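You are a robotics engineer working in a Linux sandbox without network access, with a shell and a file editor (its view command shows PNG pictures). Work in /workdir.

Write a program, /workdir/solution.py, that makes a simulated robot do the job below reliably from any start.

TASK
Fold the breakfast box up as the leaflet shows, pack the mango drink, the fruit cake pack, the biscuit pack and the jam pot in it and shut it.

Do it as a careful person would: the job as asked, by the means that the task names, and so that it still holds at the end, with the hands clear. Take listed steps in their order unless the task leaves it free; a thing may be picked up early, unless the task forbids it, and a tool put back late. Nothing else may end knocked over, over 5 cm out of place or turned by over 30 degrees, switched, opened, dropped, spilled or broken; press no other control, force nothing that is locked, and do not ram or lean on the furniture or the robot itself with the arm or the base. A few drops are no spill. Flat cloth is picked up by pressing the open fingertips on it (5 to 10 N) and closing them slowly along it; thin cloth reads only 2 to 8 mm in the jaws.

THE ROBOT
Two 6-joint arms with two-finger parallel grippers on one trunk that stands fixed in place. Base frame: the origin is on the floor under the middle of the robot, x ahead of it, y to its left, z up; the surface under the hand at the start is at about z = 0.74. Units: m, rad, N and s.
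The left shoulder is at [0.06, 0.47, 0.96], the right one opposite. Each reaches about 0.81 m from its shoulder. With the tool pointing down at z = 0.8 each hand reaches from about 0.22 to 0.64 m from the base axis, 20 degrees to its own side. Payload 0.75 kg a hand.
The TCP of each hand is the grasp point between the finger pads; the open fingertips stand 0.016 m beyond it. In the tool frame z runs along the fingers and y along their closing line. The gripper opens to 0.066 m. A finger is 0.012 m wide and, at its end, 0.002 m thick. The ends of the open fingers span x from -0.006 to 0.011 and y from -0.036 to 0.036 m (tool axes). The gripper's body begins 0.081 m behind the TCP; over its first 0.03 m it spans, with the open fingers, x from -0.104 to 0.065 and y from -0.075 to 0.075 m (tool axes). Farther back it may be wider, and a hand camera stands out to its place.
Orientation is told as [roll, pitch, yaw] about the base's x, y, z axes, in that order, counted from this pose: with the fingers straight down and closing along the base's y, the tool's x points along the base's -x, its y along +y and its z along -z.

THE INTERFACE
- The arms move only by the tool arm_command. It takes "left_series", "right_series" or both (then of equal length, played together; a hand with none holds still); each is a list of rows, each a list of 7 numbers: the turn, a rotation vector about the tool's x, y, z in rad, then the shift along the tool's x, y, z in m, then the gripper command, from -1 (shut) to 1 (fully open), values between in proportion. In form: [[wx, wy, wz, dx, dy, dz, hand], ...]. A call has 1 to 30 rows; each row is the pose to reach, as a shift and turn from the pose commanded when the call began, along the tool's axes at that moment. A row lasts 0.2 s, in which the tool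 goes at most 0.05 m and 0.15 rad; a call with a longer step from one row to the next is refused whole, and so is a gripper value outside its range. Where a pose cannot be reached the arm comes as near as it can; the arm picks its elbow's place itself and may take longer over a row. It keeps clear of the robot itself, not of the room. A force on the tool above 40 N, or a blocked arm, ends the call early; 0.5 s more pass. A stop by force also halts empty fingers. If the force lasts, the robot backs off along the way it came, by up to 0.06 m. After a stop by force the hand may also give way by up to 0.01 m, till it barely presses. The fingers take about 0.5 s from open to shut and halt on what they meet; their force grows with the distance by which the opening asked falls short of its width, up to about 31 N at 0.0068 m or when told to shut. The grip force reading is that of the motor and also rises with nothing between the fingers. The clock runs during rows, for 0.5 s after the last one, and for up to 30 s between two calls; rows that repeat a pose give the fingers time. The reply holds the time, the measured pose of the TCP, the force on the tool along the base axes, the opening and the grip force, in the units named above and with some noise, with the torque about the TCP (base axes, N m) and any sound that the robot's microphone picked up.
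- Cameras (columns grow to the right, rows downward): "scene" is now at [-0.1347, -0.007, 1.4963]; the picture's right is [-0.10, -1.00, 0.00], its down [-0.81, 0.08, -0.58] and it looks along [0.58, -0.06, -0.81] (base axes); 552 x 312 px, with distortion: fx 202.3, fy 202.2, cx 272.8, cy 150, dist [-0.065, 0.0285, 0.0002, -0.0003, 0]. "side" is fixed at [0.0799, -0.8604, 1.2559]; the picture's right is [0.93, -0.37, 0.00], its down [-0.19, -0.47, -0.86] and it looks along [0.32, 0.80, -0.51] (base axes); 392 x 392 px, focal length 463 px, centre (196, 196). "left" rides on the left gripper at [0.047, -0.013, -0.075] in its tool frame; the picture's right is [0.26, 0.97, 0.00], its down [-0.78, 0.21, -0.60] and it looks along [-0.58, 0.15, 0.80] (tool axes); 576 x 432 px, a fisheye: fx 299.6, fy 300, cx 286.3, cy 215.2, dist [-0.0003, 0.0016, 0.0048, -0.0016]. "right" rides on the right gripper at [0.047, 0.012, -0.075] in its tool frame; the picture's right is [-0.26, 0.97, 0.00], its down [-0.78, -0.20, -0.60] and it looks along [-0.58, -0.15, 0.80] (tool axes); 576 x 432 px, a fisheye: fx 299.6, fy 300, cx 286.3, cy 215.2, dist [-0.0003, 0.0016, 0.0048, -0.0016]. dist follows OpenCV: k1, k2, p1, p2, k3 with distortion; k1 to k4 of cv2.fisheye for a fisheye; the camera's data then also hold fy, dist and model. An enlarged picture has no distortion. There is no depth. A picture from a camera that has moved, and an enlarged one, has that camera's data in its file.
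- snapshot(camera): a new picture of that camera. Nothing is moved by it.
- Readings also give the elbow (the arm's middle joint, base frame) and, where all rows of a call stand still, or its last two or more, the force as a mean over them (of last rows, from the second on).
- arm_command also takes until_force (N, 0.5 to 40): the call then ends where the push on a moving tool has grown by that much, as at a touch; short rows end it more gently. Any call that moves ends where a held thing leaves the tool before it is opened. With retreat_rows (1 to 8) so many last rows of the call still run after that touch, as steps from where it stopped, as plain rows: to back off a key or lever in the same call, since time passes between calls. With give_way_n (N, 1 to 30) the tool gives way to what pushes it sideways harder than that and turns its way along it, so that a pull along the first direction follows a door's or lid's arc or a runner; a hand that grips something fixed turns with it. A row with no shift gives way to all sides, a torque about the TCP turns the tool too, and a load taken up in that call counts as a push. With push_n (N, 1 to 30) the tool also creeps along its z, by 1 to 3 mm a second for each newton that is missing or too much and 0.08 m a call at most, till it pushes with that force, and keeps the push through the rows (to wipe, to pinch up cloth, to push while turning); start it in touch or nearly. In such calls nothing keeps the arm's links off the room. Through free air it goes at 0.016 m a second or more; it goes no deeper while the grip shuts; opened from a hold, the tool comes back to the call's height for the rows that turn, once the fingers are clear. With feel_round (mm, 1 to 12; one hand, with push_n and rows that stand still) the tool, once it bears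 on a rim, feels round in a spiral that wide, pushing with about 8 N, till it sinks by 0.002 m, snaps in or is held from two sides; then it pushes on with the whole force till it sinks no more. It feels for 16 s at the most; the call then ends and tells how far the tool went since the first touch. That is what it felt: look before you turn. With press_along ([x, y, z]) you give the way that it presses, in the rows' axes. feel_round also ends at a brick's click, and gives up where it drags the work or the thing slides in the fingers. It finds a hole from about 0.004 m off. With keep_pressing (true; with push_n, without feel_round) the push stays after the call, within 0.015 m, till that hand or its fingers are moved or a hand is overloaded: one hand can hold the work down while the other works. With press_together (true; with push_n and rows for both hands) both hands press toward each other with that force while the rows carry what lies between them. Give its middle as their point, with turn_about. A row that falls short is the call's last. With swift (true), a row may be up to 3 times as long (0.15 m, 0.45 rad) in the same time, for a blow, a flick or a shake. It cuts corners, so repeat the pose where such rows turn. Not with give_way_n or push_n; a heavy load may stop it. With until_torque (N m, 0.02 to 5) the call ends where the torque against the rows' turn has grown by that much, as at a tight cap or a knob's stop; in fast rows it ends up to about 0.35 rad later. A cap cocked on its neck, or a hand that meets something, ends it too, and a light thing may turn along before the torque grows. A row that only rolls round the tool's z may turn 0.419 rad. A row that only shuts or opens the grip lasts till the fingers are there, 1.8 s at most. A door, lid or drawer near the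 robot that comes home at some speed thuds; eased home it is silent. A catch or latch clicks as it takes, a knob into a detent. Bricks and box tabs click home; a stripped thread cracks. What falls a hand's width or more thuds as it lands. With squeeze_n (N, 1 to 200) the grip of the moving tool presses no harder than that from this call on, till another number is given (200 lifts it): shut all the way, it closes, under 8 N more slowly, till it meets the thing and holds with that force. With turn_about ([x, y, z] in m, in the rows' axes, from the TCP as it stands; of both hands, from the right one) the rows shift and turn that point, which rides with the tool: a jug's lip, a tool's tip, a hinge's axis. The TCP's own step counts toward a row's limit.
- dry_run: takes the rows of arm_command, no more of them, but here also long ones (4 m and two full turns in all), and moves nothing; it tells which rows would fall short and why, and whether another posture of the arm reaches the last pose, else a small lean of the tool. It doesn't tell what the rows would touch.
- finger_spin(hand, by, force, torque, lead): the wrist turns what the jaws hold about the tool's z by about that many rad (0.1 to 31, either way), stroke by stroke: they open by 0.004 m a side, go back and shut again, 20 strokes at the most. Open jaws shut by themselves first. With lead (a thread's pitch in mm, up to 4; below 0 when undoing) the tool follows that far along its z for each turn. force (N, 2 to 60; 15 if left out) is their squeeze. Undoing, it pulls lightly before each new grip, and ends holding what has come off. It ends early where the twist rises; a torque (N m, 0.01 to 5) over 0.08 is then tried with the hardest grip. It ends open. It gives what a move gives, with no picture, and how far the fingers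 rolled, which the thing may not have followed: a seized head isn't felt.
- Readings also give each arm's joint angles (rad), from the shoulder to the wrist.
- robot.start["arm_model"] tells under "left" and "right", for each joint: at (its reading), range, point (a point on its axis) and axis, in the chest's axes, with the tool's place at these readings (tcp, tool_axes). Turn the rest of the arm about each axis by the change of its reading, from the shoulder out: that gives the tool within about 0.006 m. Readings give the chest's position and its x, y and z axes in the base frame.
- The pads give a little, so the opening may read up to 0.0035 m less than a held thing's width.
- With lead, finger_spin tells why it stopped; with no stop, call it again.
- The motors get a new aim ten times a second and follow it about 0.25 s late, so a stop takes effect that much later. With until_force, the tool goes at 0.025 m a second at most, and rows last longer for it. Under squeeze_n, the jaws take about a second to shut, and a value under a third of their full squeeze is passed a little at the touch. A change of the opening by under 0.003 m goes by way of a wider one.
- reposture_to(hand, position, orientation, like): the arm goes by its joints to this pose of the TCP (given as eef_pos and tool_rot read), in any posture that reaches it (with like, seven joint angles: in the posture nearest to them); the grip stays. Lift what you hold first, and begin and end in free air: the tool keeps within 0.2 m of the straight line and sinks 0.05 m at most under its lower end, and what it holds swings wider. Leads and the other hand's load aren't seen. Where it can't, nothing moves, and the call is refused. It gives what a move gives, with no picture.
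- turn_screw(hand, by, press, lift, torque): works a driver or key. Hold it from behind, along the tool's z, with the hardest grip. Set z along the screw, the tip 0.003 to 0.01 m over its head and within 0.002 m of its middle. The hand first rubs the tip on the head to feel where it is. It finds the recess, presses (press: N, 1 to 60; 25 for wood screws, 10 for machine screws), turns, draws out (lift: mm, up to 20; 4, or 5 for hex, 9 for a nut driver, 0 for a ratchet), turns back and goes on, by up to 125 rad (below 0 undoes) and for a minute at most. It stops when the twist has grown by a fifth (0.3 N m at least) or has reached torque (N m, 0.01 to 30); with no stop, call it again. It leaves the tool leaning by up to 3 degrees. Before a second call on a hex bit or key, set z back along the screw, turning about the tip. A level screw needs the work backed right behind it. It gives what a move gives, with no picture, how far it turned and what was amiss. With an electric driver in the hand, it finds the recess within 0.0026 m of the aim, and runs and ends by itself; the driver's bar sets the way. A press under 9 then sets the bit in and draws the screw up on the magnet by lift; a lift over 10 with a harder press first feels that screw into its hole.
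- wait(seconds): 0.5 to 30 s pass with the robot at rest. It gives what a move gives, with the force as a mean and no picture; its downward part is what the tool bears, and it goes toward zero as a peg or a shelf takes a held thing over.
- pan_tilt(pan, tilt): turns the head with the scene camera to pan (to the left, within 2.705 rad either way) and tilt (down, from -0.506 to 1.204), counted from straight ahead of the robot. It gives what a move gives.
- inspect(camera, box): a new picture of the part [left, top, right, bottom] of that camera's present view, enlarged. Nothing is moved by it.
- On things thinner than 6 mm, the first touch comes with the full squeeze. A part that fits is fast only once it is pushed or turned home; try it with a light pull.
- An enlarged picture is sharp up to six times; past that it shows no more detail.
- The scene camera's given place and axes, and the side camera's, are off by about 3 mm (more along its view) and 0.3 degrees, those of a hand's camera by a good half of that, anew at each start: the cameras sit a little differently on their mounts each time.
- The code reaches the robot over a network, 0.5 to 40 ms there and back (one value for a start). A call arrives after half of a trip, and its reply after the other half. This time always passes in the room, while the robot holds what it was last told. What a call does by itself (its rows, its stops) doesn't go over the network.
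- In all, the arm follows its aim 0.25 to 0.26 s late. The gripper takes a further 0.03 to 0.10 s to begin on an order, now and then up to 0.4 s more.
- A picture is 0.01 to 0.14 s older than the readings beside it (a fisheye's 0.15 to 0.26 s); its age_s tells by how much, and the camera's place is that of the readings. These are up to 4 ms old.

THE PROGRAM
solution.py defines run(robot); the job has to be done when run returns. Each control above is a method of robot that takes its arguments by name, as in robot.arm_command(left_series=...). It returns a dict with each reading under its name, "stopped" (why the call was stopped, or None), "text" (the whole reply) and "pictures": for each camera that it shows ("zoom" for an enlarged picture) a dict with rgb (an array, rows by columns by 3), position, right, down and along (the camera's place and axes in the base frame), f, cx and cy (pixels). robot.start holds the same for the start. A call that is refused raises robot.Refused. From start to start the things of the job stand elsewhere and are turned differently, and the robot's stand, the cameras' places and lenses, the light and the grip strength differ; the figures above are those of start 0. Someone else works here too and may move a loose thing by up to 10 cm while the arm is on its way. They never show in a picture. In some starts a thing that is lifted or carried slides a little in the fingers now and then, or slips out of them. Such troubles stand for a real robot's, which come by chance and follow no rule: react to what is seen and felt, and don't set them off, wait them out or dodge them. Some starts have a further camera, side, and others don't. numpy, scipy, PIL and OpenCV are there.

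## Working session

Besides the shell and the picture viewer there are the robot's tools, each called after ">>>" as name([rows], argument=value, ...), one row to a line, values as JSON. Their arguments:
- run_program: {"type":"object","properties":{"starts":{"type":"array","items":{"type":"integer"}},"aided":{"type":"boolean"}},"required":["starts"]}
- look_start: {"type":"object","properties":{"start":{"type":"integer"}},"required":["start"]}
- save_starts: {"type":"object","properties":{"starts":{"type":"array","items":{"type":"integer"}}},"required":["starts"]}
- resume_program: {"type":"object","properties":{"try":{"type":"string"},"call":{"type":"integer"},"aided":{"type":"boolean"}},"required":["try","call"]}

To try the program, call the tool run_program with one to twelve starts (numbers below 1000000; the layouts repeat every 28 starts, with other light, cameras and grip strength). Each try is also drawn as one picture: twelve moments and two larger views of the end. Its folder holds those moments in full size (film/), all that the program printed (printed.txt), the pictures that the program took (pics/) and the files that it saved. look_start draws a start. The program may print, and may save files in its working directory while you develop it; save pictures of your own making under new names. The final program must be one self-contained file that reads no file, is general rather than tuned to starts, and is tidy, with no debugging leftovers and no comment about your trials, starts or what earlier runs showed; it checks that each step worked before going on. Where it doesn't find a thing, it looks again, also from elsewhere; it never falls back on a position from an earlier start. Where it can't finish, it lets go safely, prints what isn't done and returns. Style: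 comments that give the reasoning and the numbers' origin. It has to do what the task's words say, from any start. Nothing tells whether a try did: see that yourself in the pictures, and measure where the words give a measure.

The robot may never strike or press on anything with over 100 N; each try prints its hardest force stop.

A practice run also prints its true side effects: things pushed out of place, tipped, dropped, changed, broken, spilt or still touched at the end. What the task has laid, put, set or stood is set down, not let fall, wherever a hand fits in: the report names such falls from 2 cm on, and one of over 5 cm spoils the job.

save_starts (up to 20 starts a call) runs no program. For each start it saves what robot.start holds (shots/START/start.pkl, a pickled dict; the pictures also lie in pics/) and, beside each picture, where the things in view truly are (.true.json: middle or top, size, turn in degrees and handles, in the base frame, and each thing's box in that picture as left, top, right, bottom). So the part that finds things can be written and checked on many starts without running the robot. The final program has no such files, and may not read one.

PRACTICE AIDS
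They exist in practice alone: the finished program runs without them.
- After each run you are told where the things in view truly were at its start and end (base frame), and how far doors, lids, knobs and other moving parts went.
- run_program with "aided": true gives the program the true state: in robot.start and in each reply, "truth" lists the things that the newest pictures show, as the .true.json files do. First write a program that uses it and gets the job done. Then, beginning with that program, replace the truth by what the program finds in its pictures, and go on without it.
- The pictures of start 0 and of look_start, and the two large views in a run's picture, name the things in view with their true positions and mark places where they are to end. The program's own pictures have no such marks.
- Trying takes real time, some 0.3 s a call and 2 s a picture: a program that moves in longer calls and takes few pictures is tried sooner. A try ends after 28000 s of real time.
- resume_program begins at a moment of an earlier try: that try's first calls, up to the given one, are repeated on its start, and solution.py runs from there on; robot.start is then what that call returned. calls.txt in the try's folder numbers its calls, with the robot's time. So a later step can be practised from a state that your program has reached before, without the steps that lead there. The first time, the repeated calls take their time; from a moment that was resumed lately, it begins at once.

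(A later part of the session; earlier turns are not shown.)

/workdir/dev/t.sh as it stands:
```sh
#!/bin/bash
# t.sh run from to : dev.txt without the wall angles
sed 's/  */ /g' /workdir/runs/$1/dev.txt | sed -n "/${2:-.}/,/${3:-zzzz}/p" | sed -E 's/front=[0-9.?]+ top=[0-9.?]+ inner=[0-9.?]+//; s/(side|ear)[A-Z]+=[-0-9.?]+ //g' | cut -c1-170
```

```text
truly, at the end (base frame, m): breakfast box middle [0.396, 0.026, 0.741], turned -180.0 degrees; mango drink middle [0.436, 0.043, 0.759], turned -90.0 degrees; breakfast box inside top [0.396, 0.024, 0.743], turned -180.0 degrees; fruit cake pack middle [0.356, 0.052, 0.759], turned 90.0 degrees; biscuit pack middle [0.361, -0.025, 0.756], turned -180.0 degrees; jam pot middle [0.436, -0.034, 0.76], turned -149.0 degrees; breakfast box wall top middle [0.395, 0.114, 0.793], turned to 77.8 degrees (shut 90.0, open 0.0); breakfast box front wall middle [0.395, 0.117, 0.767], turned to 89.6 degrees (shut 90.0, open 0.0); breakfast box back wall middle [0.396, -0.066, 0.767], turned to 89.1 degrees (shut 90.0, open 0.0); breakfast box inner wall middle [0.395, 0.11, 0.769], turned to 101.2 degrees (shut 90.0, open 0.0); breakfast box lid flap middle [0.395, 0.106, 0.766], turned to 87.4 degrees (shut 90.0, open 0.0); breakfast box right front ear middle [0.328, 0.114, 0.767], turned to 89.6 degrees (shut 90.0, open 0.0); breakfast box left front ear middle [0.463, 0.114, 0.767], turned to 89.6 degrees (shut 90.0, open 0.0); breakfast box right back ear middle [0.328, -0.063, 0.767], turned to 89.5 degrees (shut 90.0, open 0.0); breakfast box left back ear middle [0.464, -0.062, 0.767], turned to 90.5 degrees (shut 90.0, open 0.0); breakfast box lid middle [0.396, 0.02, 0.79], turned to 92.7 degrees (shut 90.0, open 0.0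)
truly, parts that move: breakfast box front wall turns from 90 (shut) to 0 (open) degrees: -0 at the start, -0 to 90.5 on the way, 89.6 at the end; breakfast box wall top turns from 90 (shut) to 0 (open) degrees: -0 at the start, -0.1 to 91.5 on the way, 77.8 at the end; breakfast box inner wall turns from 90 (shut) to 0 (open) degrees: -0 at the start, -2.4 to 111.5 on the way, 101.2 at the end; breakfast box right front ear turns from 90 (shut) to 0 (open) degrees: -0 at the start, -0.9 to 152.6 on the way, 89.6 at the end; breakfast box right side turns from 90 (shut) to 0 (open) degrees: 0 at the start, 0 to 134.4 on the way, 88.6 at the end; breakfast box left front ear turns from 90 (shut) to 0 (open) degrees: -0 at the start, -0.6 to 148.9 on the way, 89.6 at the end; breakfast box right back ear turns from 90 (shut) to 0 (open) degrees: 0 at the start, -0.9 to 159.8 on the way, 89.5 at the end; breakfast box left side turns from 90 (shut) to 0 (open) degrees: 0 at the start, 0 to 134.5 on the way, 89 at the end

start 11: the program ran to its end; ended at 650 s after 354 calls; force stops 0; side effects: none; picture: runs/055_start11/film.png
truly, at the start (base frame, m): breakfast box middle [0.413, 0.111, 0.741], turned -173.0 degrees; mango drink middle [0.347, 0.474, 0.756], turned 40.0 degrees; breakfast box inside top [0.414, 0.11, 0.743], turned -173.0 degrees; fruit cake pack middle [0.345, 0.378, 0.756], turned -179.0 degrees; biscuit pack middle [0.513, -0.42, 0.753], turned -97.0 degrees; jam pot middle [0.405, -0.391, 0.757], turned -173.0 degrees; breakfast box right lid wing middle [0.33, -0.133, 0.741], turned to 0.0 degrees (shut 90.0, open 0.0); breakfast box right back ear middle [0.306, -0.019, 0.741], turned to 0.0 degrees (shut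 90.0, open 0.0); breakfast box lid middle [0.441, -0.116, 0.741], turned to 0.0 degrees (shut 90.0, open 0.0); breakfast box inner wall middle [0.393, 0.285, 0.741], turned to -0.0 degrees (shut 90.0, open 0.0); breakfast box wall top middle [0.396, 0.257, 0.741], turned to -0.0 degrees (shut 90.0, open 0.0); breakfast box back wall middle [0.427, -0.005, 0.741], turned to -0.0 degrees (shut 90.0, open 0.0); breakfast box front wall middle [0.399, 0.228, 0.741], turned to -0.0 degrees (shut 90.0, open 0.0); breakfast box left front ear middle [0.521, 0.243, 0.741], turned to -0.0 degrees (shut 90.0, open 0.0); breakfast box lid flap middle [0.453, -0.223, 0.741], turned to 0.0 degrees (shut 90.0, open 0.0); breakfast box right front ear middle [0.278, 0.214, 0.741], turned to -0.0 degrees (shut 90.0, open 0.0)
truly, at the end (base frame, m): breakfast box middle [0.392, 0.02, 0.741], turned 180.0 degrees; mango drink middle [0.431, 0.039, 0.759], turned -90.0 degrees; breakfast box inside top [0.392, 0.019, 0.743], turned 180.0 degrees; fruit cake pack middle [0.351, 0.044, 0.759], turned 89.0 degrees; biscuit pack middle [0.357, -0.03, 0.756], turned -1.0 degrees; jam pot middle [0.431, -0.039, 0.76], turned -99.0 degrees; breakfast box wall top middle [0.392, 0.109, 0.793], turned to 78.3 degrees (shut 90.0, open 0.0); breakfast box front wall middle [0.392, 0.112, 0.767], turned to 89.6 degrees (shut 90.0, open 0.0); breakfast box inner wall middle [0.392, 0.105, 0.769], turned to 100.7 degrees (shut 90.0, open 0.0); breakfast box back wall middle [0.391, -0.071, 0.767], turned to 89.8 degrees (shut 90.0, open 0.0); breakfast box lid flap middle [0.392, 0.101, 0.767], turned to 88.5 degrees (shut 90.0, open 0.0); breakfast box right front ear middle [0.325, 0.109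, 0.767], turned to 89.6 degrees (shut 90.0, open 0.0); breakfast box left front ear middle [0.46, 0.108, 0.767], turned to 89.6 degrees (shut 90.0, open 0.0); breakfast box right back ear middle [0.323, -0.068, 0.767], turned to 89.6 degrees (shut 90.0, open 0.0); breakfast box left back ear middle [0.459, -0.069, 0.767], turned to 89.6 degrees (shut 90.0, open 0.0); breakfast box lid middle [0.391, 0.015, 0.79], turned to 91.7 degrees (shut 90.0, open 0.0)
truly, parts that move: breakfast box right lid wing turns from 90 (shut) to 0 (open) degrees: 0 at the start, -0.2 to 153.2 on the way, 89.4 at the end; breakfast box right back ear turns from 90 (shut) to 0 (open) degrees: 0 at the start, -0.4 to 157.7 on the way, 89.6 at the end; breakfast box lid turns from 90 (shut) to 0 (open) degrees: 0 at the start, -2.6 to 91.7 on the way, 91.7 at the end; breakfast box inner wall turns from 90 (shut) to 0 (open) degrees: -0 at the start, -1.8 to 111.1 on the way, 100.7 at the end; breakfast box wall top turns from 90 (shut) to 0 (open) degrees: -0 at the start, -0.2 to 87.8 on the way, 78.3 at the end; breakfast box back wall turns from 90 (shut) to 0 (open) degrees: -0 at the start, -2.2 to 90.5 on the way, 89.8 at the end; breakfast box front wall turns from 90 (shut) to 0 (open) degrees: -0 at the start, -0 to 90.6 on the way, 89.6 at the end; breakfast box left front ear turns from 90 (shut) to 0 (open) degrees: -0 at the start, -0.7 to 145.6 on the way, 89.6 at the end

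start 13: the program ran to its end; ended at 640 s after 359 calls; force stops 0; side effects: none; picture: runs/055_start13/film.png
truly, at the start (base frame, m): breakfast box middle [0.454, 0.052, 0.741], turned -169.0 degrees; mango drink middle [0.385, 0.368, 0.756], turned -100.0 degrees; breakfast box inside top [0.455, 0.05, 0.743], turned -169.0 degrees; fruit cake pack middle [0.558, 0.322, 0.756], turned -133.0 degrees; biscuit pack middle [0.292, -0.347, 0.753], turned -40.0 degrees; jam pot middle [0.395, -0.351, 0.757], turned -149.0 degrees; breakfast box right lid wing middle [0.391, -0.199, 0.741], turned to 0.0 degrees (shut 90.0, open 0.0); breakfast box right back ear middle [0.358, -0.087, 0.741], turned to 0.0 degrees (shut 90.0, open 0.0); breakfast box lid middle [0.5, -0.173, 0.741], turned to 0.0 degrees (shut 90.0, open 0.0); breakfast box back wall middle [0.478, -0.063, 0.741], turned to -0.0 degrees (shut 90.0, open 0.0); breakfast box lid flap middle [0.521, -0.278, 0.741], turned to 0.0 degrees (shut 90.0, open 0.0); breakfast box right side middle [0.335, 0.027, 0.741], turned to 0.0 degrees (shut 90.0, open 0.0); breakfast box right front ear middle [0.311, 0.143, 0.741], turned to -0.0 degrees (shut 90.0, open 0.0); breakfast box left lid wing middle [0.61, -0.154, 0.741], turned to 0.0 degrees (shut 90.0, open 0.0); breakfast box left back ear middle [0.597, -0.038, 0.741], turned to 0.0 degrees (shut 90.0, open 0.0); breakfast box wall top middle [0.425, 0.195, 0.741], turned to -0.0 degrees (shut 90.0, open 0.0)
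truly, at the end (base frame, m): breakfast box middle [0.4, 0.021, 0.741], turned -180.0 degrees; mango drink middle [0.439, 0.042, 0.759], turned -90.0 degrees; breakfast box inside top [0.4, 0.019, 0.743], turned -180.0 degrees; fruit cake pack middle [0.359, 0.043, 0.759], turned 90.0 degrees; biscuit pack middle [0.357, -0.031, 0.756], turned 0.0 degrees; jam pot middle [0.439, -0.039, 0.76], turned -14.0 degrees; breakfast box wall top middle [0.4, 0.11, 0.793], turned to 79.7 degrees (shut 90.0, open 0.0); breakfast box front wall middle [0.399, 0.113, 0.767], turned to 89.5 degrees (shut 90.0, open 0.0); breakfast box inner wall middle [0.4, 0.106, 0.769], turned to 99.4 degrees (shut 90.0, open 0.0); breakfast box back wall middle [0.401, -0.071, 0.767], turned to 88.5 degrees (shut 90.0, open 0.0); breakfast box lid flap middle [0.4, 0.102, 0.765], turned to 86.2 degrees (shut 90.0, open 0.0); breakfast box right front ear middle [0.332, 0.109, 0.767], turned to 89.6 degrees (shut 90.0, open 0.0); breakfast box left front ear middle [0.467, 0.11, 0.767], turned to 89.6 degrees (shut 90.0, open 0.0); breakfast box right back ear middle [0.333, -0.068, 0.767], turned to 89.5 degrees (shut 90.0, open 0.0); breakfast box left back ear middle [0.469, -0.066, 0.767], turned to 90.8 degrees (shut 90.0, open 0.0); breakfast box lid middle [0.4, 0.015, 0.789], turned to 93.7 degrees (shut 90.0, open 0.0)
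truly, parts that move: breakfast box right lid wing turns from 90 (shut) to 0 (open) degrees: 0 at the start, 0 to 153.3 on the way, 89.7 at the end; breakfast box right back ear turns from 90 (shut) to 0 (open) degrees: 0 at the start, -0.8 to 157.3 on the way, 89.5 at the end; breakfast box lid turns from 90 (shut) to 0 (open) degrees: 0 at the start, -2.7 to 93.7 on the way, 93.7 at the end; breakfast box back wall turns from 90 (shut) to 0 (open) degrees: -0 at the start, -2.2 to 90.5 on the way, 88.5 at the end; breakfast box lid flap turns from 90 (shut) to 0 (open) degrees: 0 at the start, -29.9 to 112.9 on the way, 86.2 at the end; breakfast box right side turns from 90 (shut) to 0 (open) degrees: 0 at the start, 0 to 134.6 on the way, 88.7 at the end; breakfast box right front ear turns from 90 (shut) to 0 (open) degrees: -0 at the start, -0.8 to 150.3 on the way, 89.6 at the end; breakfast box left lid wing turns from 90 (shut) to 0 (open) degrees: 0 at the start, -0.4 to 151.9 on the way, 88.9 at the end

start 14: the program ran to its end; ended at 644 s after 370 calls; force stops 1, the hardest at 40 N; side effects: none; picture: runs/055_start14/film.png
truly, at the start (base frame, m): breakfast box middle [0.47, 0.091, 0.742], turned -169.0 degrees; mango drink middle [0.443, 0.334, 0.756], turned -21.0 degrees; breakfast box inside top [0.47, 0.09, 0.743], turned -169.0 degrees; fruit cake pack middle [0.56, 0.41, 0.756], turned -123.0 degrees; biscuit pack middle [0.436, -0.335, 0.753], turned 14.0 degrees; jam pot middle [0.585, -0.381, 0.757], turned -67.0 degrees; breakfast box right front ear middle [0.328, 0.184, 0.741], turned to 0.0 degrees (shut 90.0, open 0.0); breakfast box right side middle [0.35, 0.069, 0.742], turned to -0.0 degrees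 (shut 90.0, open 0.0); breakfast box front wall middle [0.448, 0.206, 0.741], turned to 0.0 degrees (shut 90.0, open 0.0); breakfast box wall top middle [0.443, 0.235, 0.741], turned to 0.0 degrees (shut 90.0, open 0.0); breakfast box inner wall middle [0.437, 0.263, 0.741], turned to 0.0 degrees (shut 90.0, open 0.0); breakfast box right back ear middle [0.371, -0.046, 0.742], turned to 0.0 degrees (shut 90.0, open 0.0); breakfast box right lid wing middle [0.403, -0.158, 0.741], turned to 0.0 degrees (shut 90.0, open 0.0); breakfast box back wall middle [0.491, -0.024, 0.742], turned to -0.0 degrees (shut 90.0, open 0.0); breakfast box left front ear middle [0.568, 0.229, 0.741], turned to 0.0 degrees (shut 90.0, open 0.0); breakfast box left side middle [0.59, 0.114, 0.742], turned to 0.0 degrees (shut 90.0, open 0.0)
truly, at the end (base frame, m): breakfast box middle [0.41, 0.033, 0.741], turned -176.0 degrees; mango drink middle [0.444, 0.061, 0.759], turned 94.0 degrees; breakfast box inside top [0.41, 0.031, 0.743], turned -176.0 degrees; fruit cake pack middle [0.363, 0.052, 0.759], turned 93.0 degrees; biscuit pack middle [0.371, -0.022, 0.756], turned 3.0 degrees; jam pot middle [0.448, -0.021, 0.76], turned 48.0 degrees; breakfast box lid flap middle [0.425, -0.199, 0.919], turned to 57.2 degrees (shut 90.0, open 0.0); breakfast box right lid wing middle [0.329, -0.148, 0.844], turned to 89.8 degrees (shut 90.0, open 0.0); breakfast box lid middle [0.422, -0.157, 0.83], turned to 33.9 degrees (shut 90.0, open 0.0); breakfast box wall top middle [0.405, 0.121, 0.793], turned to 79.1 degrees (shut 90.0, open 0.0); breakfast box left lid wing middle [0.516, -0.137, 0.844], turned to 82.8 degrees (shut 90.0, open 0.0); breakfast box front wall middle [0.405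, 0.125, 0.767], turned to 89.6 degrees (shut 90.0, open 0.0); breakfast box right front ear middle [0.337, 0.117, 0.768], turned to 89.6 degrees (shut 90.0, open 0.0); breakfast box inner wall middle [0.405, 0.117, 0.769], turned to 99.9 degrees (shut 90.0, open 0.0); breakfast box left front ear middle [0.473, 0.125, 0.768], turned to 89.9 degrees (shut 90.0, open 0.0); breakfast box back wall middle [0.418, -0.083, 0.75], turned to 20.3 degrees (shut 90.0, open 0.0)
truly, parts that move: breakfast box right front ear turns from 90 (shut) to 0 (open) degrees: 0 at the start, -3.1 to 151.6 on the way, 89.6 at the end; breakfast box right side turns from 90 (shut) to 0 (open) degrees: -0 at the start, -0 to 136 on the way, 88.7 at the end; breakfast box front wall turns from 90 (shut) to 0 (open) degrees: 0 at the start, 0 to 90.6 on the way, 89.6 at the end; breakfast box wall top turns from 90 (shut) to 0 (open) degrees: 0 at the start, -0.2 to 95.7 on the way, 79.1 at the end; breakfast box inner wall turns from 90 (shut) to 0 (open) degrees: 0 at the start, -2.2 to 111.4 on the way, 99.9 at the end; breakfast box right back ear turns from 90 (shut) to 0 (open) degrees: 0 at the start, -3.1 to 158 on the way, 89.7 at the end; breakfast box right lid wing turns from 90 (shut) to 0 (open) degrees: 0 at the start, -0.1 to 154 on the way, 89.8 at the end; breakfast box back wall turns from 90 (shut) to 0 (open) degrees: -0 at the start, -2.2 to 42.1 on the way, 20.3 at the end

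start 16: the program ran to its end; ended at 642 s after 363 calls; force stops 1, the hardest at 40 N; side effects: none; picture: runs/055_start16/film.png
truly, at the start (base frame, m): breakfast box middle [0.397, 0.087, 0.741], turned 174.0 degrees; mango drink middle [0.37, 0.353, 0.756], turned -118.0 degrees; breakfast box inside top [0.397, 0.085, 0.743], turned 174.0 degrees; fruit cake pack middle [0.502, 0.369, 0.756], turned -169.0 degrees; biscuit pack middle [0.487, -0.417, 0.753], turned 118.0 degrees; jam pot middle [0.295, -0.455, 0.757], turned 159.0 degrees; breakfast box inner wall middle [0.415, 0.26, 0.741], turned to -0.0 degrees (shut 90.0, open 0.0); breakfast box wall top middle [0.412, 0.232, 0.741], turned to -0.0 degrees (shut 90.0, open 0.0); breakfast box front wall middle [0.409, 0.203, 0.741], turned to -0.0 degrees (shut 90.0, open 0.0); breakfast box left front ear middle [0.53, 0.192, 0.741], turned to -0.0 degrees (shut 90.0, open 0.0); breakfast box right front ear middle [0.288, 0.215, 0.741], turned to -0.0 degrees (shut 90.0, open 0.0); breakfast box lid middle [0.375, -0.142, 0.741], turned to 0.0 degrees (shut 90.0, open 0.0); breakfast box left side middle [0.519, 0.075, 0.741], turned to 0.0 degrees (shut 90.0, open 0.0); breakfast box right lid wing middle [0.263, -0.134, 0.741], turned to 0.0 degrees (shut 90.0, open 0.0); breakfast box right side middle [0.276, 0.099, 0.741], turned to 0.0 degrees (shut 90.0, open 0.0); breakfast box lid flap middle [0.364, -0.249, 0.741], turned to 0.0 degrees (shut 90.0, open 0.0)
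truly, at the end (base frame, m): breakfast box middle [0.41, 0.039, 0.741], turned -177.0 degrees; mango drink middle [0.448, 0.068, 0.759], turned 93.0 degrees; breakfast box inside top [0.41, 0.038, 0.743], turned -177.0 degrees; fruit cake pack middle [0.368, 0.062, 0.759], turned 93.0 degrees; biscuit pack middle [0.376, -0.016, 0.756], turned 3.0 degrees; jam pot middle [0.452, -0.019, 0.76], turned 35.0 degrees; breakfast box lid flap middle [0.422, -0.2, 0.908], turned to 57.6 degrees (shut 90.0, open 0.0); breakfast box lid middle [0.42, -0.155, 0.819], turned to 42.1 degrees (shut 90.0, open 0.0); breakfast box right lid wing middle [0.324, -0.146, 0.834], turned to 80.3 degrees (shut 90.0, open 0.0); breakfast box wall top middle [0.405, 0.128, 0.793], turned to 78.8 degrees (shut 90.0, open 0.0); breakfast box left lid wing middle [0.512, -0.136, 0.834], turned to 87.6 degrees (shut 90.0, open 0.0); breakfast box front wall middle [0.405, 0.131, 0.767], turned to 89.6 degrees (shut 90.0, open 0.0); breakfast box right front ear middle [0.337, 0.124, 0.768], turned to 89.9 degrees (shut 90.0, open 0.0); breakfast box inner wall middle [0.405, 0.124, 0.769], turned to 100.2 degrees (shut 90.0, open 0.0); breakfast box left front ear middle [0.473, 0.131, 0.768], turned to 89.8 degrees (shut 90.0, open 0.0); breakfast box back wall middle [0.416, -0.077, 0.746], turned to 10.4 degrees (shut 90.0, open 0.0)
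truly, parts that move: breakfast box inner wall turns from 90 (shut) to 0 (open) degrees: -0 at the start, -1.3 to 114.3 on the way, 100.2 at the end; breakfast box wall top turns from 90 (shut) to 0 (open) degrees: -0 at the start, -0.1 to 94.8 on the way, 78.8 at the end; breakfast box front wall turns from 90 (shut) to 0 (open) degrees: -0 at the start, -0.2 to 90.6 on the way, 89.6 at the end; breakfast box left front ear turns from 90 (shut) to 0 (open) degrees: -0 at the start, -0.6 to 146.1 on the way, 89.8 at the end; breakfast box right front ear turns from 90 (shut) to 0 (open) degrees: -0 at the start, -0 to 153.3 on the way, 89.9 at the end; breakfast box lid turns from 90 (shut) to 0 (open) degrees: 0 at the start, -1.1 to 89.8 on the way, 42.1 at the end; breakfast box left side turns from 90 (shut) to 0 (open) degrees: 0 at the start, 0 to 134.5 on the way, 91.1 at the end; breakfast box right lid wing turns from 90 (shut) to 0 (open) degrees: 0 at the start, -3.4 to 148.3 on the way, 80.3 at the end

start 6: the program ran to its end; ended at 643 s after 367 calls; force stops 0; side effects: none; picture: runs/055_start6/film.png
truly, at the start (base frame, m): breakfast box middle [0.406, -0.122, 0.741], turned -11.0 degrees; mango drink middle [0.368, 0.458, 0.756], turned 133.0 degrees; breakfast box inside top [0.406, -0.121, 0.743], turned -11.0 degrees; fruit cake pack middle [0.505, 0.325, 0.756], turned -128.0 degrees; biscuit pack middle [0.3, -0.43, 0.753], turned -105.0 degrees; jam pot middle [0.389, -0.409, 0.757], turned -98.0 degrees; breakfast box left back ear middle [0.309, 0.016, 0.741], turned to 0.0 degrees (shut 90.0, open 0.0); breakfast box front wall middle [0.383, -0.237, 0.741], turned to -0.0 degrees (shut 90.0, open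 0.0); breakfast box left lid wing middle [0.342, 0.128, 0.741], turned to 0.0 degrees (shut 90.0, open 0.0); breakfast box wall top middle [0.377, -0.266, 0.741], turned to -0.0 degrees (shut 90.0, open 0.0); breakfast box back wall middle [0.429, -0.008, 0.741], turned to -0.0 degrees (shut 90.0, open 0.0); breakfast box inner wall middle [0.371, -0.294, 0.741], turned to -0.0 degrees (shut 90.0, open 0.0); breakfast box lid middle [0.451, 0.102, 0.741], turned to 0.0 degrees (shut 90.0, open 0.0); breakfast box left front ear middle [0.263, -0.214, 0.741], turned to -0.0 degrees (shut 90.0, open 0.0); breakfast box left side middle [0.286, -0.098, 0.741], turned to 0.0 degrees (shut 90.0, open 0.0); breakfast box right front ear middle [0.502, -0.262, 0.741], turned to -0.0 degrees (shut 90.0, open 0.0)
truly, at the end (base frame, m): breakfast box middle [0.396, -0.03, 0.741], turned 3.0 degrees; mango drink middle [0.435, 0.009, 0.759], turned -86.0 degrees; breakfast box inside top [0.396, -0.028, 0.743], turned 3.0 degrees; fruit cake pack middle [0.356, 0.007, 0.759], turned -87.0 degrees; biscuit pack middle [0.358, -0.07, 0.756], turned 3.0 degrees; jam pot middle [0.438, -0.078, 0.76], turned 137.0 degrees; breakfast box lid middle [0.39, 0.085, 0.865], turned to 49.0 degrees (shut 90.0, open 0.0); breakfast box back wall middle [0.39, 0.079, 0.761], turned to 47.9 degrees (shut 90.0, open 0.0); breakfast box wall top middle [0.401, -0.118, 0.793], turned to 83.1 degrees (shut 90.0, open 0.0); breakfast box front wall middle [0.401, -0.122, 0.767], turned to 89.5 degrees (shut 90.0, open 0.0); breakfast box inner wall middle [0.401, -0.115, 0.768], turned to 96.1 degrees (shut 90.0, open 0.0); breakfast box left lid wing middle [0.299, 0.06, 0.866], turned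 to 89.8 degrees (shut 90.0, open 0.0); breakfast box right lid wing middle [0.484, 0.07, 0.866], turned to 88.0 degrees (shut 90.0, open 0.0); breakfast box left front ear middle [0.334, -0.122, 0.767], turned to 89.6 degrees (shut 90.0, open 0.0); breakfast box right front ear middle [0.468, -0.115, 0.767], turned to 89.6 degrees (shut 90.0, open 0.0); breakfast box left back ear middle [0.323, 0.055, 0.767], turned to 88.5 degrees (shut 90.0, open 0.0)
truly, parts that move: breakfast box left back ear turns from 90 (shut) to 0 (open) degrees: 0 at the start, -1.5 to 158.9 on the way, 88.5 at the end; breakfast box front wall turns from 90 (shut) to 0 (open) degrees: -0 at the start, -0.1 to 90.6 on the way, 89.5 at the end; breakfast box left lid wing turns from 90 (shut) to 0 (open) degrees: 0 at the start, -0.1 to 154.2 on the way, 89.8 at the end; breakfast box wall top turns from 90 (shut) to 0 (open) degrees: -0 at the start, -0.2 to 94.9 on the way, 83.1 at the end; breakfast box back wall turns from 90 (shut) to 0 (open) degrees: -0 at the start, -2.2 to 90.5 on the way, 47.9 at the end; breakfast box inner wall turns from 90 (shut) to 0 (open) degrees: -0 at the start, -1.3 to 112.2 on the way, 96.1 at the end; breakfast box lid turns from 90 (shut) to 0 (open) degrees: 0 at the start, -3.2 to 88.4 on the way, 49 at the end; breakfast box left front ear turns from 90 (shut) to 0 (open) degrees: -0 at the start, -1.5 to 153 on the way, 89.6 at the end

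start 12: the program ran to its end; ended at 665 s after 372 calls; force stops 0; side effects: none; picture: runs/055_start12/film.png
truly, at the start (base frame, m): breakfast box middle [0.417, 0.165, 0.741], turned 158.0 degrees; mango drink middle [0.322, 0.39, 0.756], turned -163.0 degrees; breakfast box inside top [0.416, 0.164, 0.743], turned 158.0 degrees; fruit cake pack middle [0.591, 0.371, 0.756], turned 124.0 degrees; biscuit pack middle [0.305, -0.286, 0.753], turned 43.0 degrees; jam pot middle [0.395, -0.323, 0.757], turned -144.0 degrees; breakfast box lid middle [0.332, -0.048, 0.741], turned to 0.0 degrees (shut 90.0, open 0.0); breakfast box left lid wing middle [0.435, -0.092, 0.741], turned to 0.0 degrees (shut 90.0, open 0.0); breakfast box back wall middle [0.373, 0.056, 0.741], turned to -0.0 degrees (shut 90.0, open 0.0); breakfast box lid flap middle [0.292, -0.147, 0.741], turned to 0.0 degrees (shut 90.0, open 0.0); breakfast box right lid wing middle [0.227, -0.009, 0.741], turned to 0.0 degrees (shut 90.0, open 0.0); breakfast box left back ear middle [0.487, 0.012, 0.741], turned to 0.0 degrees (shut 90.0, open 0.0); breakfast box right back ear middle [0.26, 0.102, 0.741], turned to 0.0 degrees (shut 90.0, open 0.0); breakfast box right side middle [0.303, 0.211, 0.741], turned to 0.0 degrees (shut 90.0, open 0.0); breakfast box right front ear middle [0.347, 0.32, 0.741], turned to -0.0 degrees (shut 90.0, open 0.0); breakfast box front wall middle [0.46, 0.274, 0.741], turned to -0.0 degrees (shut 90.0, open 0.0)
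truly, at the end (base frame, m): breakfast box middle [0.391, 0.023, 0.741], turned 179.0 degrees; mango drink middle [0.433, 0.047, 0.759], turned -91.0 degrees; breakfast box inside top [0.391, 0.021, 0.743], turned 179.0 degrees; fruit cake pack middle [0.353, 0.054, 0.759], turned 89.0 degrees; biscuit pack middle [0.348, -0.026, 0.756], turned 180.0 degrees; jam pot middle [0.431, -0.035, 0.76], turned 137.0 degrees; breakfast box wall top middle [0.392, 0.112, 0.793], turned to 78.0 degrees (shut 90.0, open 0.0); breakfast box front wall middle [0.392, 0.115, 0.767], turned to 89.6 degrees (shut 90.0, open 0.0); breakfast box back wall middle [0.391, -0.07, 0.767], turned to 87.6 degrees (shut 90.0, open 0.0); breakfast box inner wall middle [0.392, 0.108, 0.769], turned to 101.1 degrees (shut 90.0, open 0.0); breakfast box lid flap middle [0.392, 0.103, 0.767], turned to 85.9 degrees (shut 90.0, open 0.0); breakfast box right front ear middle [0.325, 0.112, 0.767], turned to 89.6 degrees (shut 90.0, open 0.0); breakfast box left front ear middle [0.459, 0.111, 0.767], turned to 89.6 degrees (shut 90.0, open 0.0); breakfast box right back ear middle [0.322, -0.065, 0.767], turned to 89.6 degrees (shut 90.0, open 0.0); breakfast box left back ear middle [0.458, -0.066, 0.767], turned to 89.6 degrees (shut 90.0, open 0.0); breakfast box lid middle [0.391, 0.016, 0.79], turned to 93.9 degrees (shut 90.0, open 0.0)
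truly, parts that move: breakfast box lid turns from 90 (shut) to 0 (open) degrees: 0 at the start, -2.6 to 93.9 on the way, 93.9 at the end; breakfast box left lid wing turns from 90 (shut) to 0 (open) degrees: 0 at the start, -0.1 to 152.5 on the way, 89.3 at the end; breakfast box back wall turns from 90 (shut) to 0 (open) degrees: -0 at the start, -2.2 to 90.5 on the way, 87.6 at the end; breakfast box lid flap turns from 90 (shut) to 0 (open) degrees: 0 at the start, -27.9 to 109.6 on the way, 85.9 at the end; breakfast box right lid wing turns from 90 (shut) to 0 (open) degrees: 0 at the start, 0 to 154.4 on the way, 90.3 at the end; breakfast box left back ear turns from 90 (shut) to 0 (open) degrees: 0 at the start, -0.7 to 157.5 on the way, 89.6 at the end; breakfast box right back ear turns from 90 (shut) to 0 (open) degrees: 0 at the start, -1.3 to 161.1 on the way, 89.6 at the end; breakfast box right side turns from 90 (shut) to 0 (open) degrees: 0 at the start, 0 to 135 on the way, 88.7 at the end
```

```bash
cd /workdir && cat > dev/sum.sh <<'E'
#!/bin/bash
for d in /workdir/runs/$1*; do echo == $(basename $d); grep -E "Trying|!!|Error|MARK shut " $d/dev.txt | grep -v "!!.*left the tool" | grep -v "!!.*click" | sed -E 's/\.[0-9]\??( |$)/ /g' | cut -c1-200; done
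E
chmod +x dev/sum.sh; dev/sum.sh 055
```

```text
== 055_start1
   !! 338 row 10 (right hand): the force on the tool passed its limit at 40 N (the readings are from after the stop) 
Trying again: stopped in row 10 (right hand): the force on the tool passed its limit at 40 N (the readings are from after the stop).
Trying again: the left hand cannot reach [0.462 0.112 0.853] [ 0.7038  1.2197  0.1978  0.0589  2.0667 -0.4413].
Trying again: the left hand cannot reach [0.461 0.112 0.853] [ 0.7055  1.2197  0.1978  0.0569  2.0671 -0.4444].
Trying again: the left hand cannot reach [0.461 0.112 0.853] [ 0.7045  1.2197  0.1978  0.0584  2.0668 -0.4419].
Trying again: the left hand cannot reach [0.461 0.113 0.853] [ 0.7038  1.2195  0.1978  0.0583  2.067  -0.4424].
experiment:1498 work:1414 attempt:1401 shut_lid:1118 travel:624 move:182 Error Failed('the left hand cannot reach [0.461 0.112 0.853] [ 0.7044  1.2196  0.1978  0.0582  2.0669 -0.4424]')
== 055_start10
   !! 33 row 5 (right hand): the force on the tool passed its limit at 51 N (the readings are from after the stop) 
Trying again: stopped in row 5 (right hand): the force on the tool passed its limit at 51 N (the readings are from after the stop).
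MARK shut 346 606 front=89 top=77 inner=101 back=89 lid=92 flap=87 sideR=88 sideL=89 earBR=89 earBL=90 earFR=89 earFL=89 wingR=89 wingL=89 err[ 0 -0 -0.3]
== 055_start11
Trying again: the mango drink is not rightly in the fingers.
MARK shut 354 648 front=89 top=78 inner=100 back=89 lid=91 flap=88 sideR=88 sideL=88 earBR=89 earBL=89 earFR=89 earFL=89 wingR=89 wingL=88 err[ 3  4 -0.3]
== 055_start12
MARK shut 372 663 front=89 top=78 inner=101 back=87 lid=93 flap=85 sideR=88 sideL=90 earBR=89 earBL=89 earFR=89 earFL=89 wingR=90 wingL=89 err[ 0 -1.  -0. ]
== 055_start13
MARK shut 359 639 front=89 top=79 inner=99 back=88 lid=93 flap=86 sideR=88 sideL=90 earBR=89 earBL=90 earFR=89 earFL=89 wingR=89 wingL=88 err[-3  6.  -0.1]
== 055_start14
Trying again: stopped in row 15 (left hand): the held thing left the tool.
   !! 343 row 10 (right hand): the force on the tool passed its limit at 40 N (the readings are from after the stop) 
Trying again: stopped in row 10 (right hand): the force on the tool passed its limit at 40 N (the readings are from after the stop).
Trying again: the left hand cannot reach [0.461 0.127 0.857] [ 0.7007  1.097   0.417   0.0251  1.9283 -0.4246].
Trying again: the left hand cannot reach [0.461 0.127 0.857] [ 0.7012  1.0955  0.42    0.0244  1.927  -0.4259].
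Trying again: the left hand cannot reach [0.461 0.127 0.857] [ 0.7012  1.0934  0.4242  0.0243  1.9249 -0.426 ].
Trying again: the left hand cannot reach [0.461 0.127 0.857] [ 0.7011  1.0955  0.4201  0.0246  1.9269 -0.4255].
experiment:1498 work:1414 attempt:1401 shut_lid:1118 travel:624 move:182 Error Failed('the left hand cannot reach [0.461 0.127 0.857] [ 0.7012  1.0953  0.4204  0.0245  1.9268 -0.4256]')
== 055_start16
Trying again: the near wing is not between the fingers.
   !! 336 row 7 (right hand): the force on the tool passed its limit at 40 N (the readings are from after the stop) 
Trying again: stopped in row 7 (right hand): the force on the tool passed its limit at 40 N (the readings are from after the stop).
Trying again: the left hand cannot reach [0.45  0.111 0.853] [ 0.7472  1.2223  0.19   -0.0206  2.0564 -0.535 ].
Trying again: the left hand cannot reach [0.45  0.111 0.853] [ 0.7475  1.2222  0.19   -0.021   2.0565 -0.5356].
Trying again: the left hand cannot reach [0.451 0.111 0.853] [ 0.7471  1.2224  0.19   -0.0201  2.0562 -0.534 ].
Trying again: the left hand cannot reach [0.45  0.111 0.853] [ 0.7476  1.2222  0.19   -0.0207  2.0565 -0.535 ].
experiment:1498 work:1414 attempt:1401 shut_lid:1118 travel:624 move:182 Error Failed('the left hand cannot reach [0.451 0.111 0.853] [ 0.7461  1.2223  0.19   -0.0191  2.0561 -0.5324]')
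== 055_start3
MARK shut 358 625 front=89 top=79 inner=99 back=88 lid=93 flap=86 sideR=88 sideL=88 earBR=89 earBL=89 earFR=89 earFL=89 wingR=90 wingL=89 err[9.  1 0.2]
== 055_start5
MARK shut 350 618 front=89 top=78 inner=100 back=88 lid=93 flap=87 sideR=88 sideL=91 earBR=89 earBL=89 earFR=89 earFL=89 wingR=90 wingL=88 err[4 6 0.6]
== 055_start6
Trying again: stopped in row 3 (left hand): the held thing left the tool.
Trying again: stopped in row 11 (right hand): the held thing left the tool.
MARK shut 367 642 front=89 top=83 inner=96 back=47 lid=49 flap=31 sideR=89 sideL=88 earBR=89 earBL=88 earFR=89 earFL=89 wingR=88 wingL=89 err[ 5 -4 -0.4]
== 055_start7
   !! 329 row 10 (right hand): the force on the tool passed its limit at 40 N (the readings are from after the stop) 
Trying again: stopped in row 10 (right hand): the force on the tool passed its limit at 40 N (the readings are from after the stop).
Trying again: the left hand cannot reach [0.464 0.131 0.857] [ 0.6711  1.0821  0.4372  0.083   1.9413 -0.4154].
Trying again: the left hand cannot reach [0.464 0.131 0.857] [ 0.6708  1.0867  0.4282  0.0836  1.9456 -0.4142].
Trying again: the left hand cannot reach [0.464 0.131 0.857] [ 0.6712  1.084   0.4335  0.0832  1.943  -0.4149].
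Trying again: the left hand cannot reach [0.464 0.131 0.857] [ 0.6711  1.0846  0.4322  0.0835  1.9436 -0.4144].
experiment:1498 work:1414 attempt:1401 shut_lid:1118 travel:624 move:182 Error Failed('the left hand cannot reach [0.464 0.131 0.857] [ 0.6712  1.081   0.4394  0.083   1.9402 -0.4154]')
== 055_start8
Trying again: the tabs do not click into their slots.
Trying again: the box is not where it was.
Trying again: the tabs do not click into their slots.
Trying again: the right hand cannot reach [0.552 0.032 0.763] [ 0.811   1.1647  0.6629 -0.1595  0.8032  2.3548].
Trying again: the right hand cannot reach [0.552 0.032 0.763] [ 0.8109  1.1649  0.6626 -0.1594  0.8034  2.3546].
experiment:1498 work:1414 attempt:1401 roll_front:955 brace:910 travel:624 move:182 Error Failed('the right hand cannot reach [0.552 0.032 0.763] [ 0.8109  1.1646  0.6632 -0.1595  0.8031  2.3548]')
```

```bash
cd /workdir && cp -r src keep/src_055; for d in runs/053* runs/055*; do echo -n "${d:5:3}_${d:14}: "; grep -E "^has lid|^upright|MARK raise_lid" $d/dev.txt | head -3 | sed -E 's/.*(\[[^]]*\] F \[[^]]*\]).*inner=[0-9.?]+/\1/; s/MARK.*inner=[0-9.?]+//; s/(side|ear)[A-Z]+=[-0-9.?]+ //g; s/err\[[^]]*\]//; s/  */ /g' | tr '\n' '|'; echo; done; dev/t.sh 055_start6 "MARK stow22"
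```

```text
053_0: [ -1. 261.2 173.5] F [5. 2. 1.] back=60? tilt 27|[ 1.4 81.7 212.1] F [4. 9. 2.] back=80? lid=13.2 | back=28? |
053_12: [ -2.3 260.1 175. ] F [2. 1. 2.] back=60? tilt 27|[ -0.7 83.5 213.8] F [3. 9. 3.] back=79? lid=14.1 | back=28? |
053_15: [ -0.8 261.8 174.3] F [3. 1. 2.] back=61? lid=-1.1 tilt 27|[ 0.9 82.3 214.8] F [4. 9. 3.] back=78? lid=15.7 | back=28? lid=2.9 |
053_2: [ -2.4 259.1 172.3] F [2. 2. 2.] back=59? tilt 27|[ 2. 83.3 211.1] F [ 5. 9. -1.] back=83? lid=10.8 | back=29? |
053_21: [ -0.4 261.2 173. ] F [6. 1. 2.] back=59? tilt 27|[ 0.1 82.8 215. ] F [3. 9. 4.] back=77? lid=17.8 | back=26? lid=5.7 flap=-1.0 |
053_27: [ -1.5 261.4 172.7] F [3. 1. 2.] back=60? tilt 27|[ 0.9 83.1 213. ] F [3. 8. 2.] back=81? lid=12.9 | back=28? |
053_6: [ -0.7 260.3 172.8] F [4. 1. 1.] back=60? tilt 27|[ 1.2 83.6 213.5] F [ 5. 10. 4.] back=77? lid=18.1 | back=26? lid=4.6 |
053_9: [ -0.8 260.6 171.9] F [5. 1. 2.] back=60? tilt 27|[ 1.6 83.4 211.9] F [5. 9. 1.] back=80? lid=12.4 | back=28? |
055_1: [ -0.3 260.9 171.2] F [4. 2. 2.] back=60? lid=-1.1 tilt 27|[ -0.9 85.5 210.6] F [1. 6. 2.] back=64? lid=33.1 flap=-2.7 | back=22? lid=13.6 flap=-1.1 |
055_10: [ -1. 260.2 173. ] F [1. 2. 2.] back=60? tilt 27|[ 1.1 81.9 213.1] F [5. 9. 2.] back=80? lid=13.2 | back=27? |
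055_11: [ -1.6 260.9 171.9] F [4. 0. 2.] back=60? tilt 27|[ 0.7 82.9 213.8] F [4. 8. 3.] back=79? lid=14.4 | back=28? |
055_12: [ -1.7 262.1 171.5] F [3. 2. 2.] back=60? tilt 27|[ 0.6 83.1 214.4] F [ 4. 10. 3.] back=80? lid=13.8 | back=28? |
055_13: [ -1. 261.1 171.6] F [4. 1. 1.] back=59? tilt 27|[ 1.2 81.5 213.8] F [4. 9. 3.] back=80? lid=13.8 | back=27? |
055_14: [ -2.2 260.8 173.4] F [2. 1. 1.] back=60? tilt 27|[ -0.5 83.6 212.1] F [2. 9. 3.] back=70? lid=26.3 flap=-1.9 | back=24? lid=10.7 flap=-1.3 |
055_16: [ -0.1 260.5 172.5] F [3. 0. 2.] back=60? lid=-1.0 tilt 27|[ -1.2 83.9 213.3] F [3. 9. 3.] back=70? lid=26.1 flap=-1.6 | back=25? lid=11.9 flap=-1.3 |
055_3: [ -1.2 261.2 171.4] F [4. 2. 1.] back=59? tilt 27|[ 0.9 82.1 213.6] F [4. 9. 2.] back=80? lid=13.0 | back=27? |
055_5: [ -1.1 260.4 172.1] F [3. 2. 1.] back=61? lid=-1.2 tilt 27|[ 0. 83.9 213.6] F [3. 9. 2.] back=80? lid=14.3 | back=28? |
055_6: [ -0.8 261.2 172.1] F [5. 2. 2.] back=60? tilt 27|[ -0.3 83.7 213.4] F [ 4. 11. 2.] back=72? lid=23.8 | back=25? lid=8.7 |
055_7: [ -1. 261.4 172.3] F [3. 0. 2.] back=60? tilt 27|[ -0. 84. 213.2] F [ 5. 10. 3.] back=71? lid=25.3 | back=24? lid=9.4 |
055_8: 
MARK stow22 346 601.1  back=17.3 lid=6.9? flap=58.0? wingR=88.1? wingL=90.1? err[ 3.6 -4.1 -0.1]
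 located (228, 0.02)
upright 351 613.3 l [ 2.4 122.2 88.4] F [5. 7. 2.] 65.8  back=76.6 lid=23.3 flap=58.0? wingR=88.1 wingL=90.1? err[ 3.3 -3.5 -0.6]
((12, 24, 36), 4) 352 615.8 l [ 2. 89.7 76.1] F [6. 8. 4.] 66.1  back=90.5 lid=34.1 flap=58.0? wingR=88.1 wingL=90.1? err[ 3.3 -3.5 -0.6]
((44, 52), 4) 353 617.3 l [ 2.2 78.2 65.5] F [4. 6. 4.] 66.1  back=90.5 lid=51.5 flap=58.0? wingR=88.1 wingL=90.1? err[ 3.3 -3.5 -0.6]
((61, 68), 5) 354 618.9 l [ 2.1 70. 51.4] F [5. 6. 5.] 66.1  back=90.5 lid=70.2 flap=57.6 wingR=88.1? wingL=90.1? err[ 3.3 -3.5 -0.6]
flap in 356 623.3 r [ 0.8 -74.8 92.3] F [ 6. -11. 3.] 0.0  back=85.9 lid=77.0 flap=90.3 wingR=88.1? wingL=90.1? err[ 3.3 -3.5 -0.6]
entered 357 625.3 r [ -2.7 -82. 63.2] F [-1. -5. 6.] 0.0  back=90.0 lid=75.2 flap=94.3 wingR=88.1? wingL=90.1? err[ 2.3 -5.1 -0.6]
left 358 626.6 r [ 1.9 -104.1 109.9] F [ 1. 0. -4.] 0.0  back=90.2 lid=84.7 flap=51.2 wingR=88.0 wingL=90.1? err[ 2.3 -4.1 -0.6]
down 359 629.7 r [ 3.5 -64.6 58.1] F [ 5. -5. 14.] 0.0  back=90.2 lid=88.4 flap=7.3 wingR=88.0? wingL=90.1? err[ 2.3 -3.8 -0.6]
 located (134, 0.038)
 doubt ({'lid': 50, 'back': 50}, 10106, 28513)
 doubt ({'lid': 75}, 731, 7339)
 doubt ({'flap': 10}, 0, 4346)
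 doubt ({'near wing': 30}, 0, 2343)
 doubt ({'far wing': 30}, 0, 1216)
MARK shut_lid23 366 642.8  back=47.9 lid=49.0 flap=31.4? wingR=88.0 wingL=89.8 err[ 5.4 -4.3 -0.4]
MARK shut 367 642.8  back=47.9 lid=49.0 flap=31.4? wingR=88.0 wingL=89.8 err[ 5.4 -4.3 -0.4]
```

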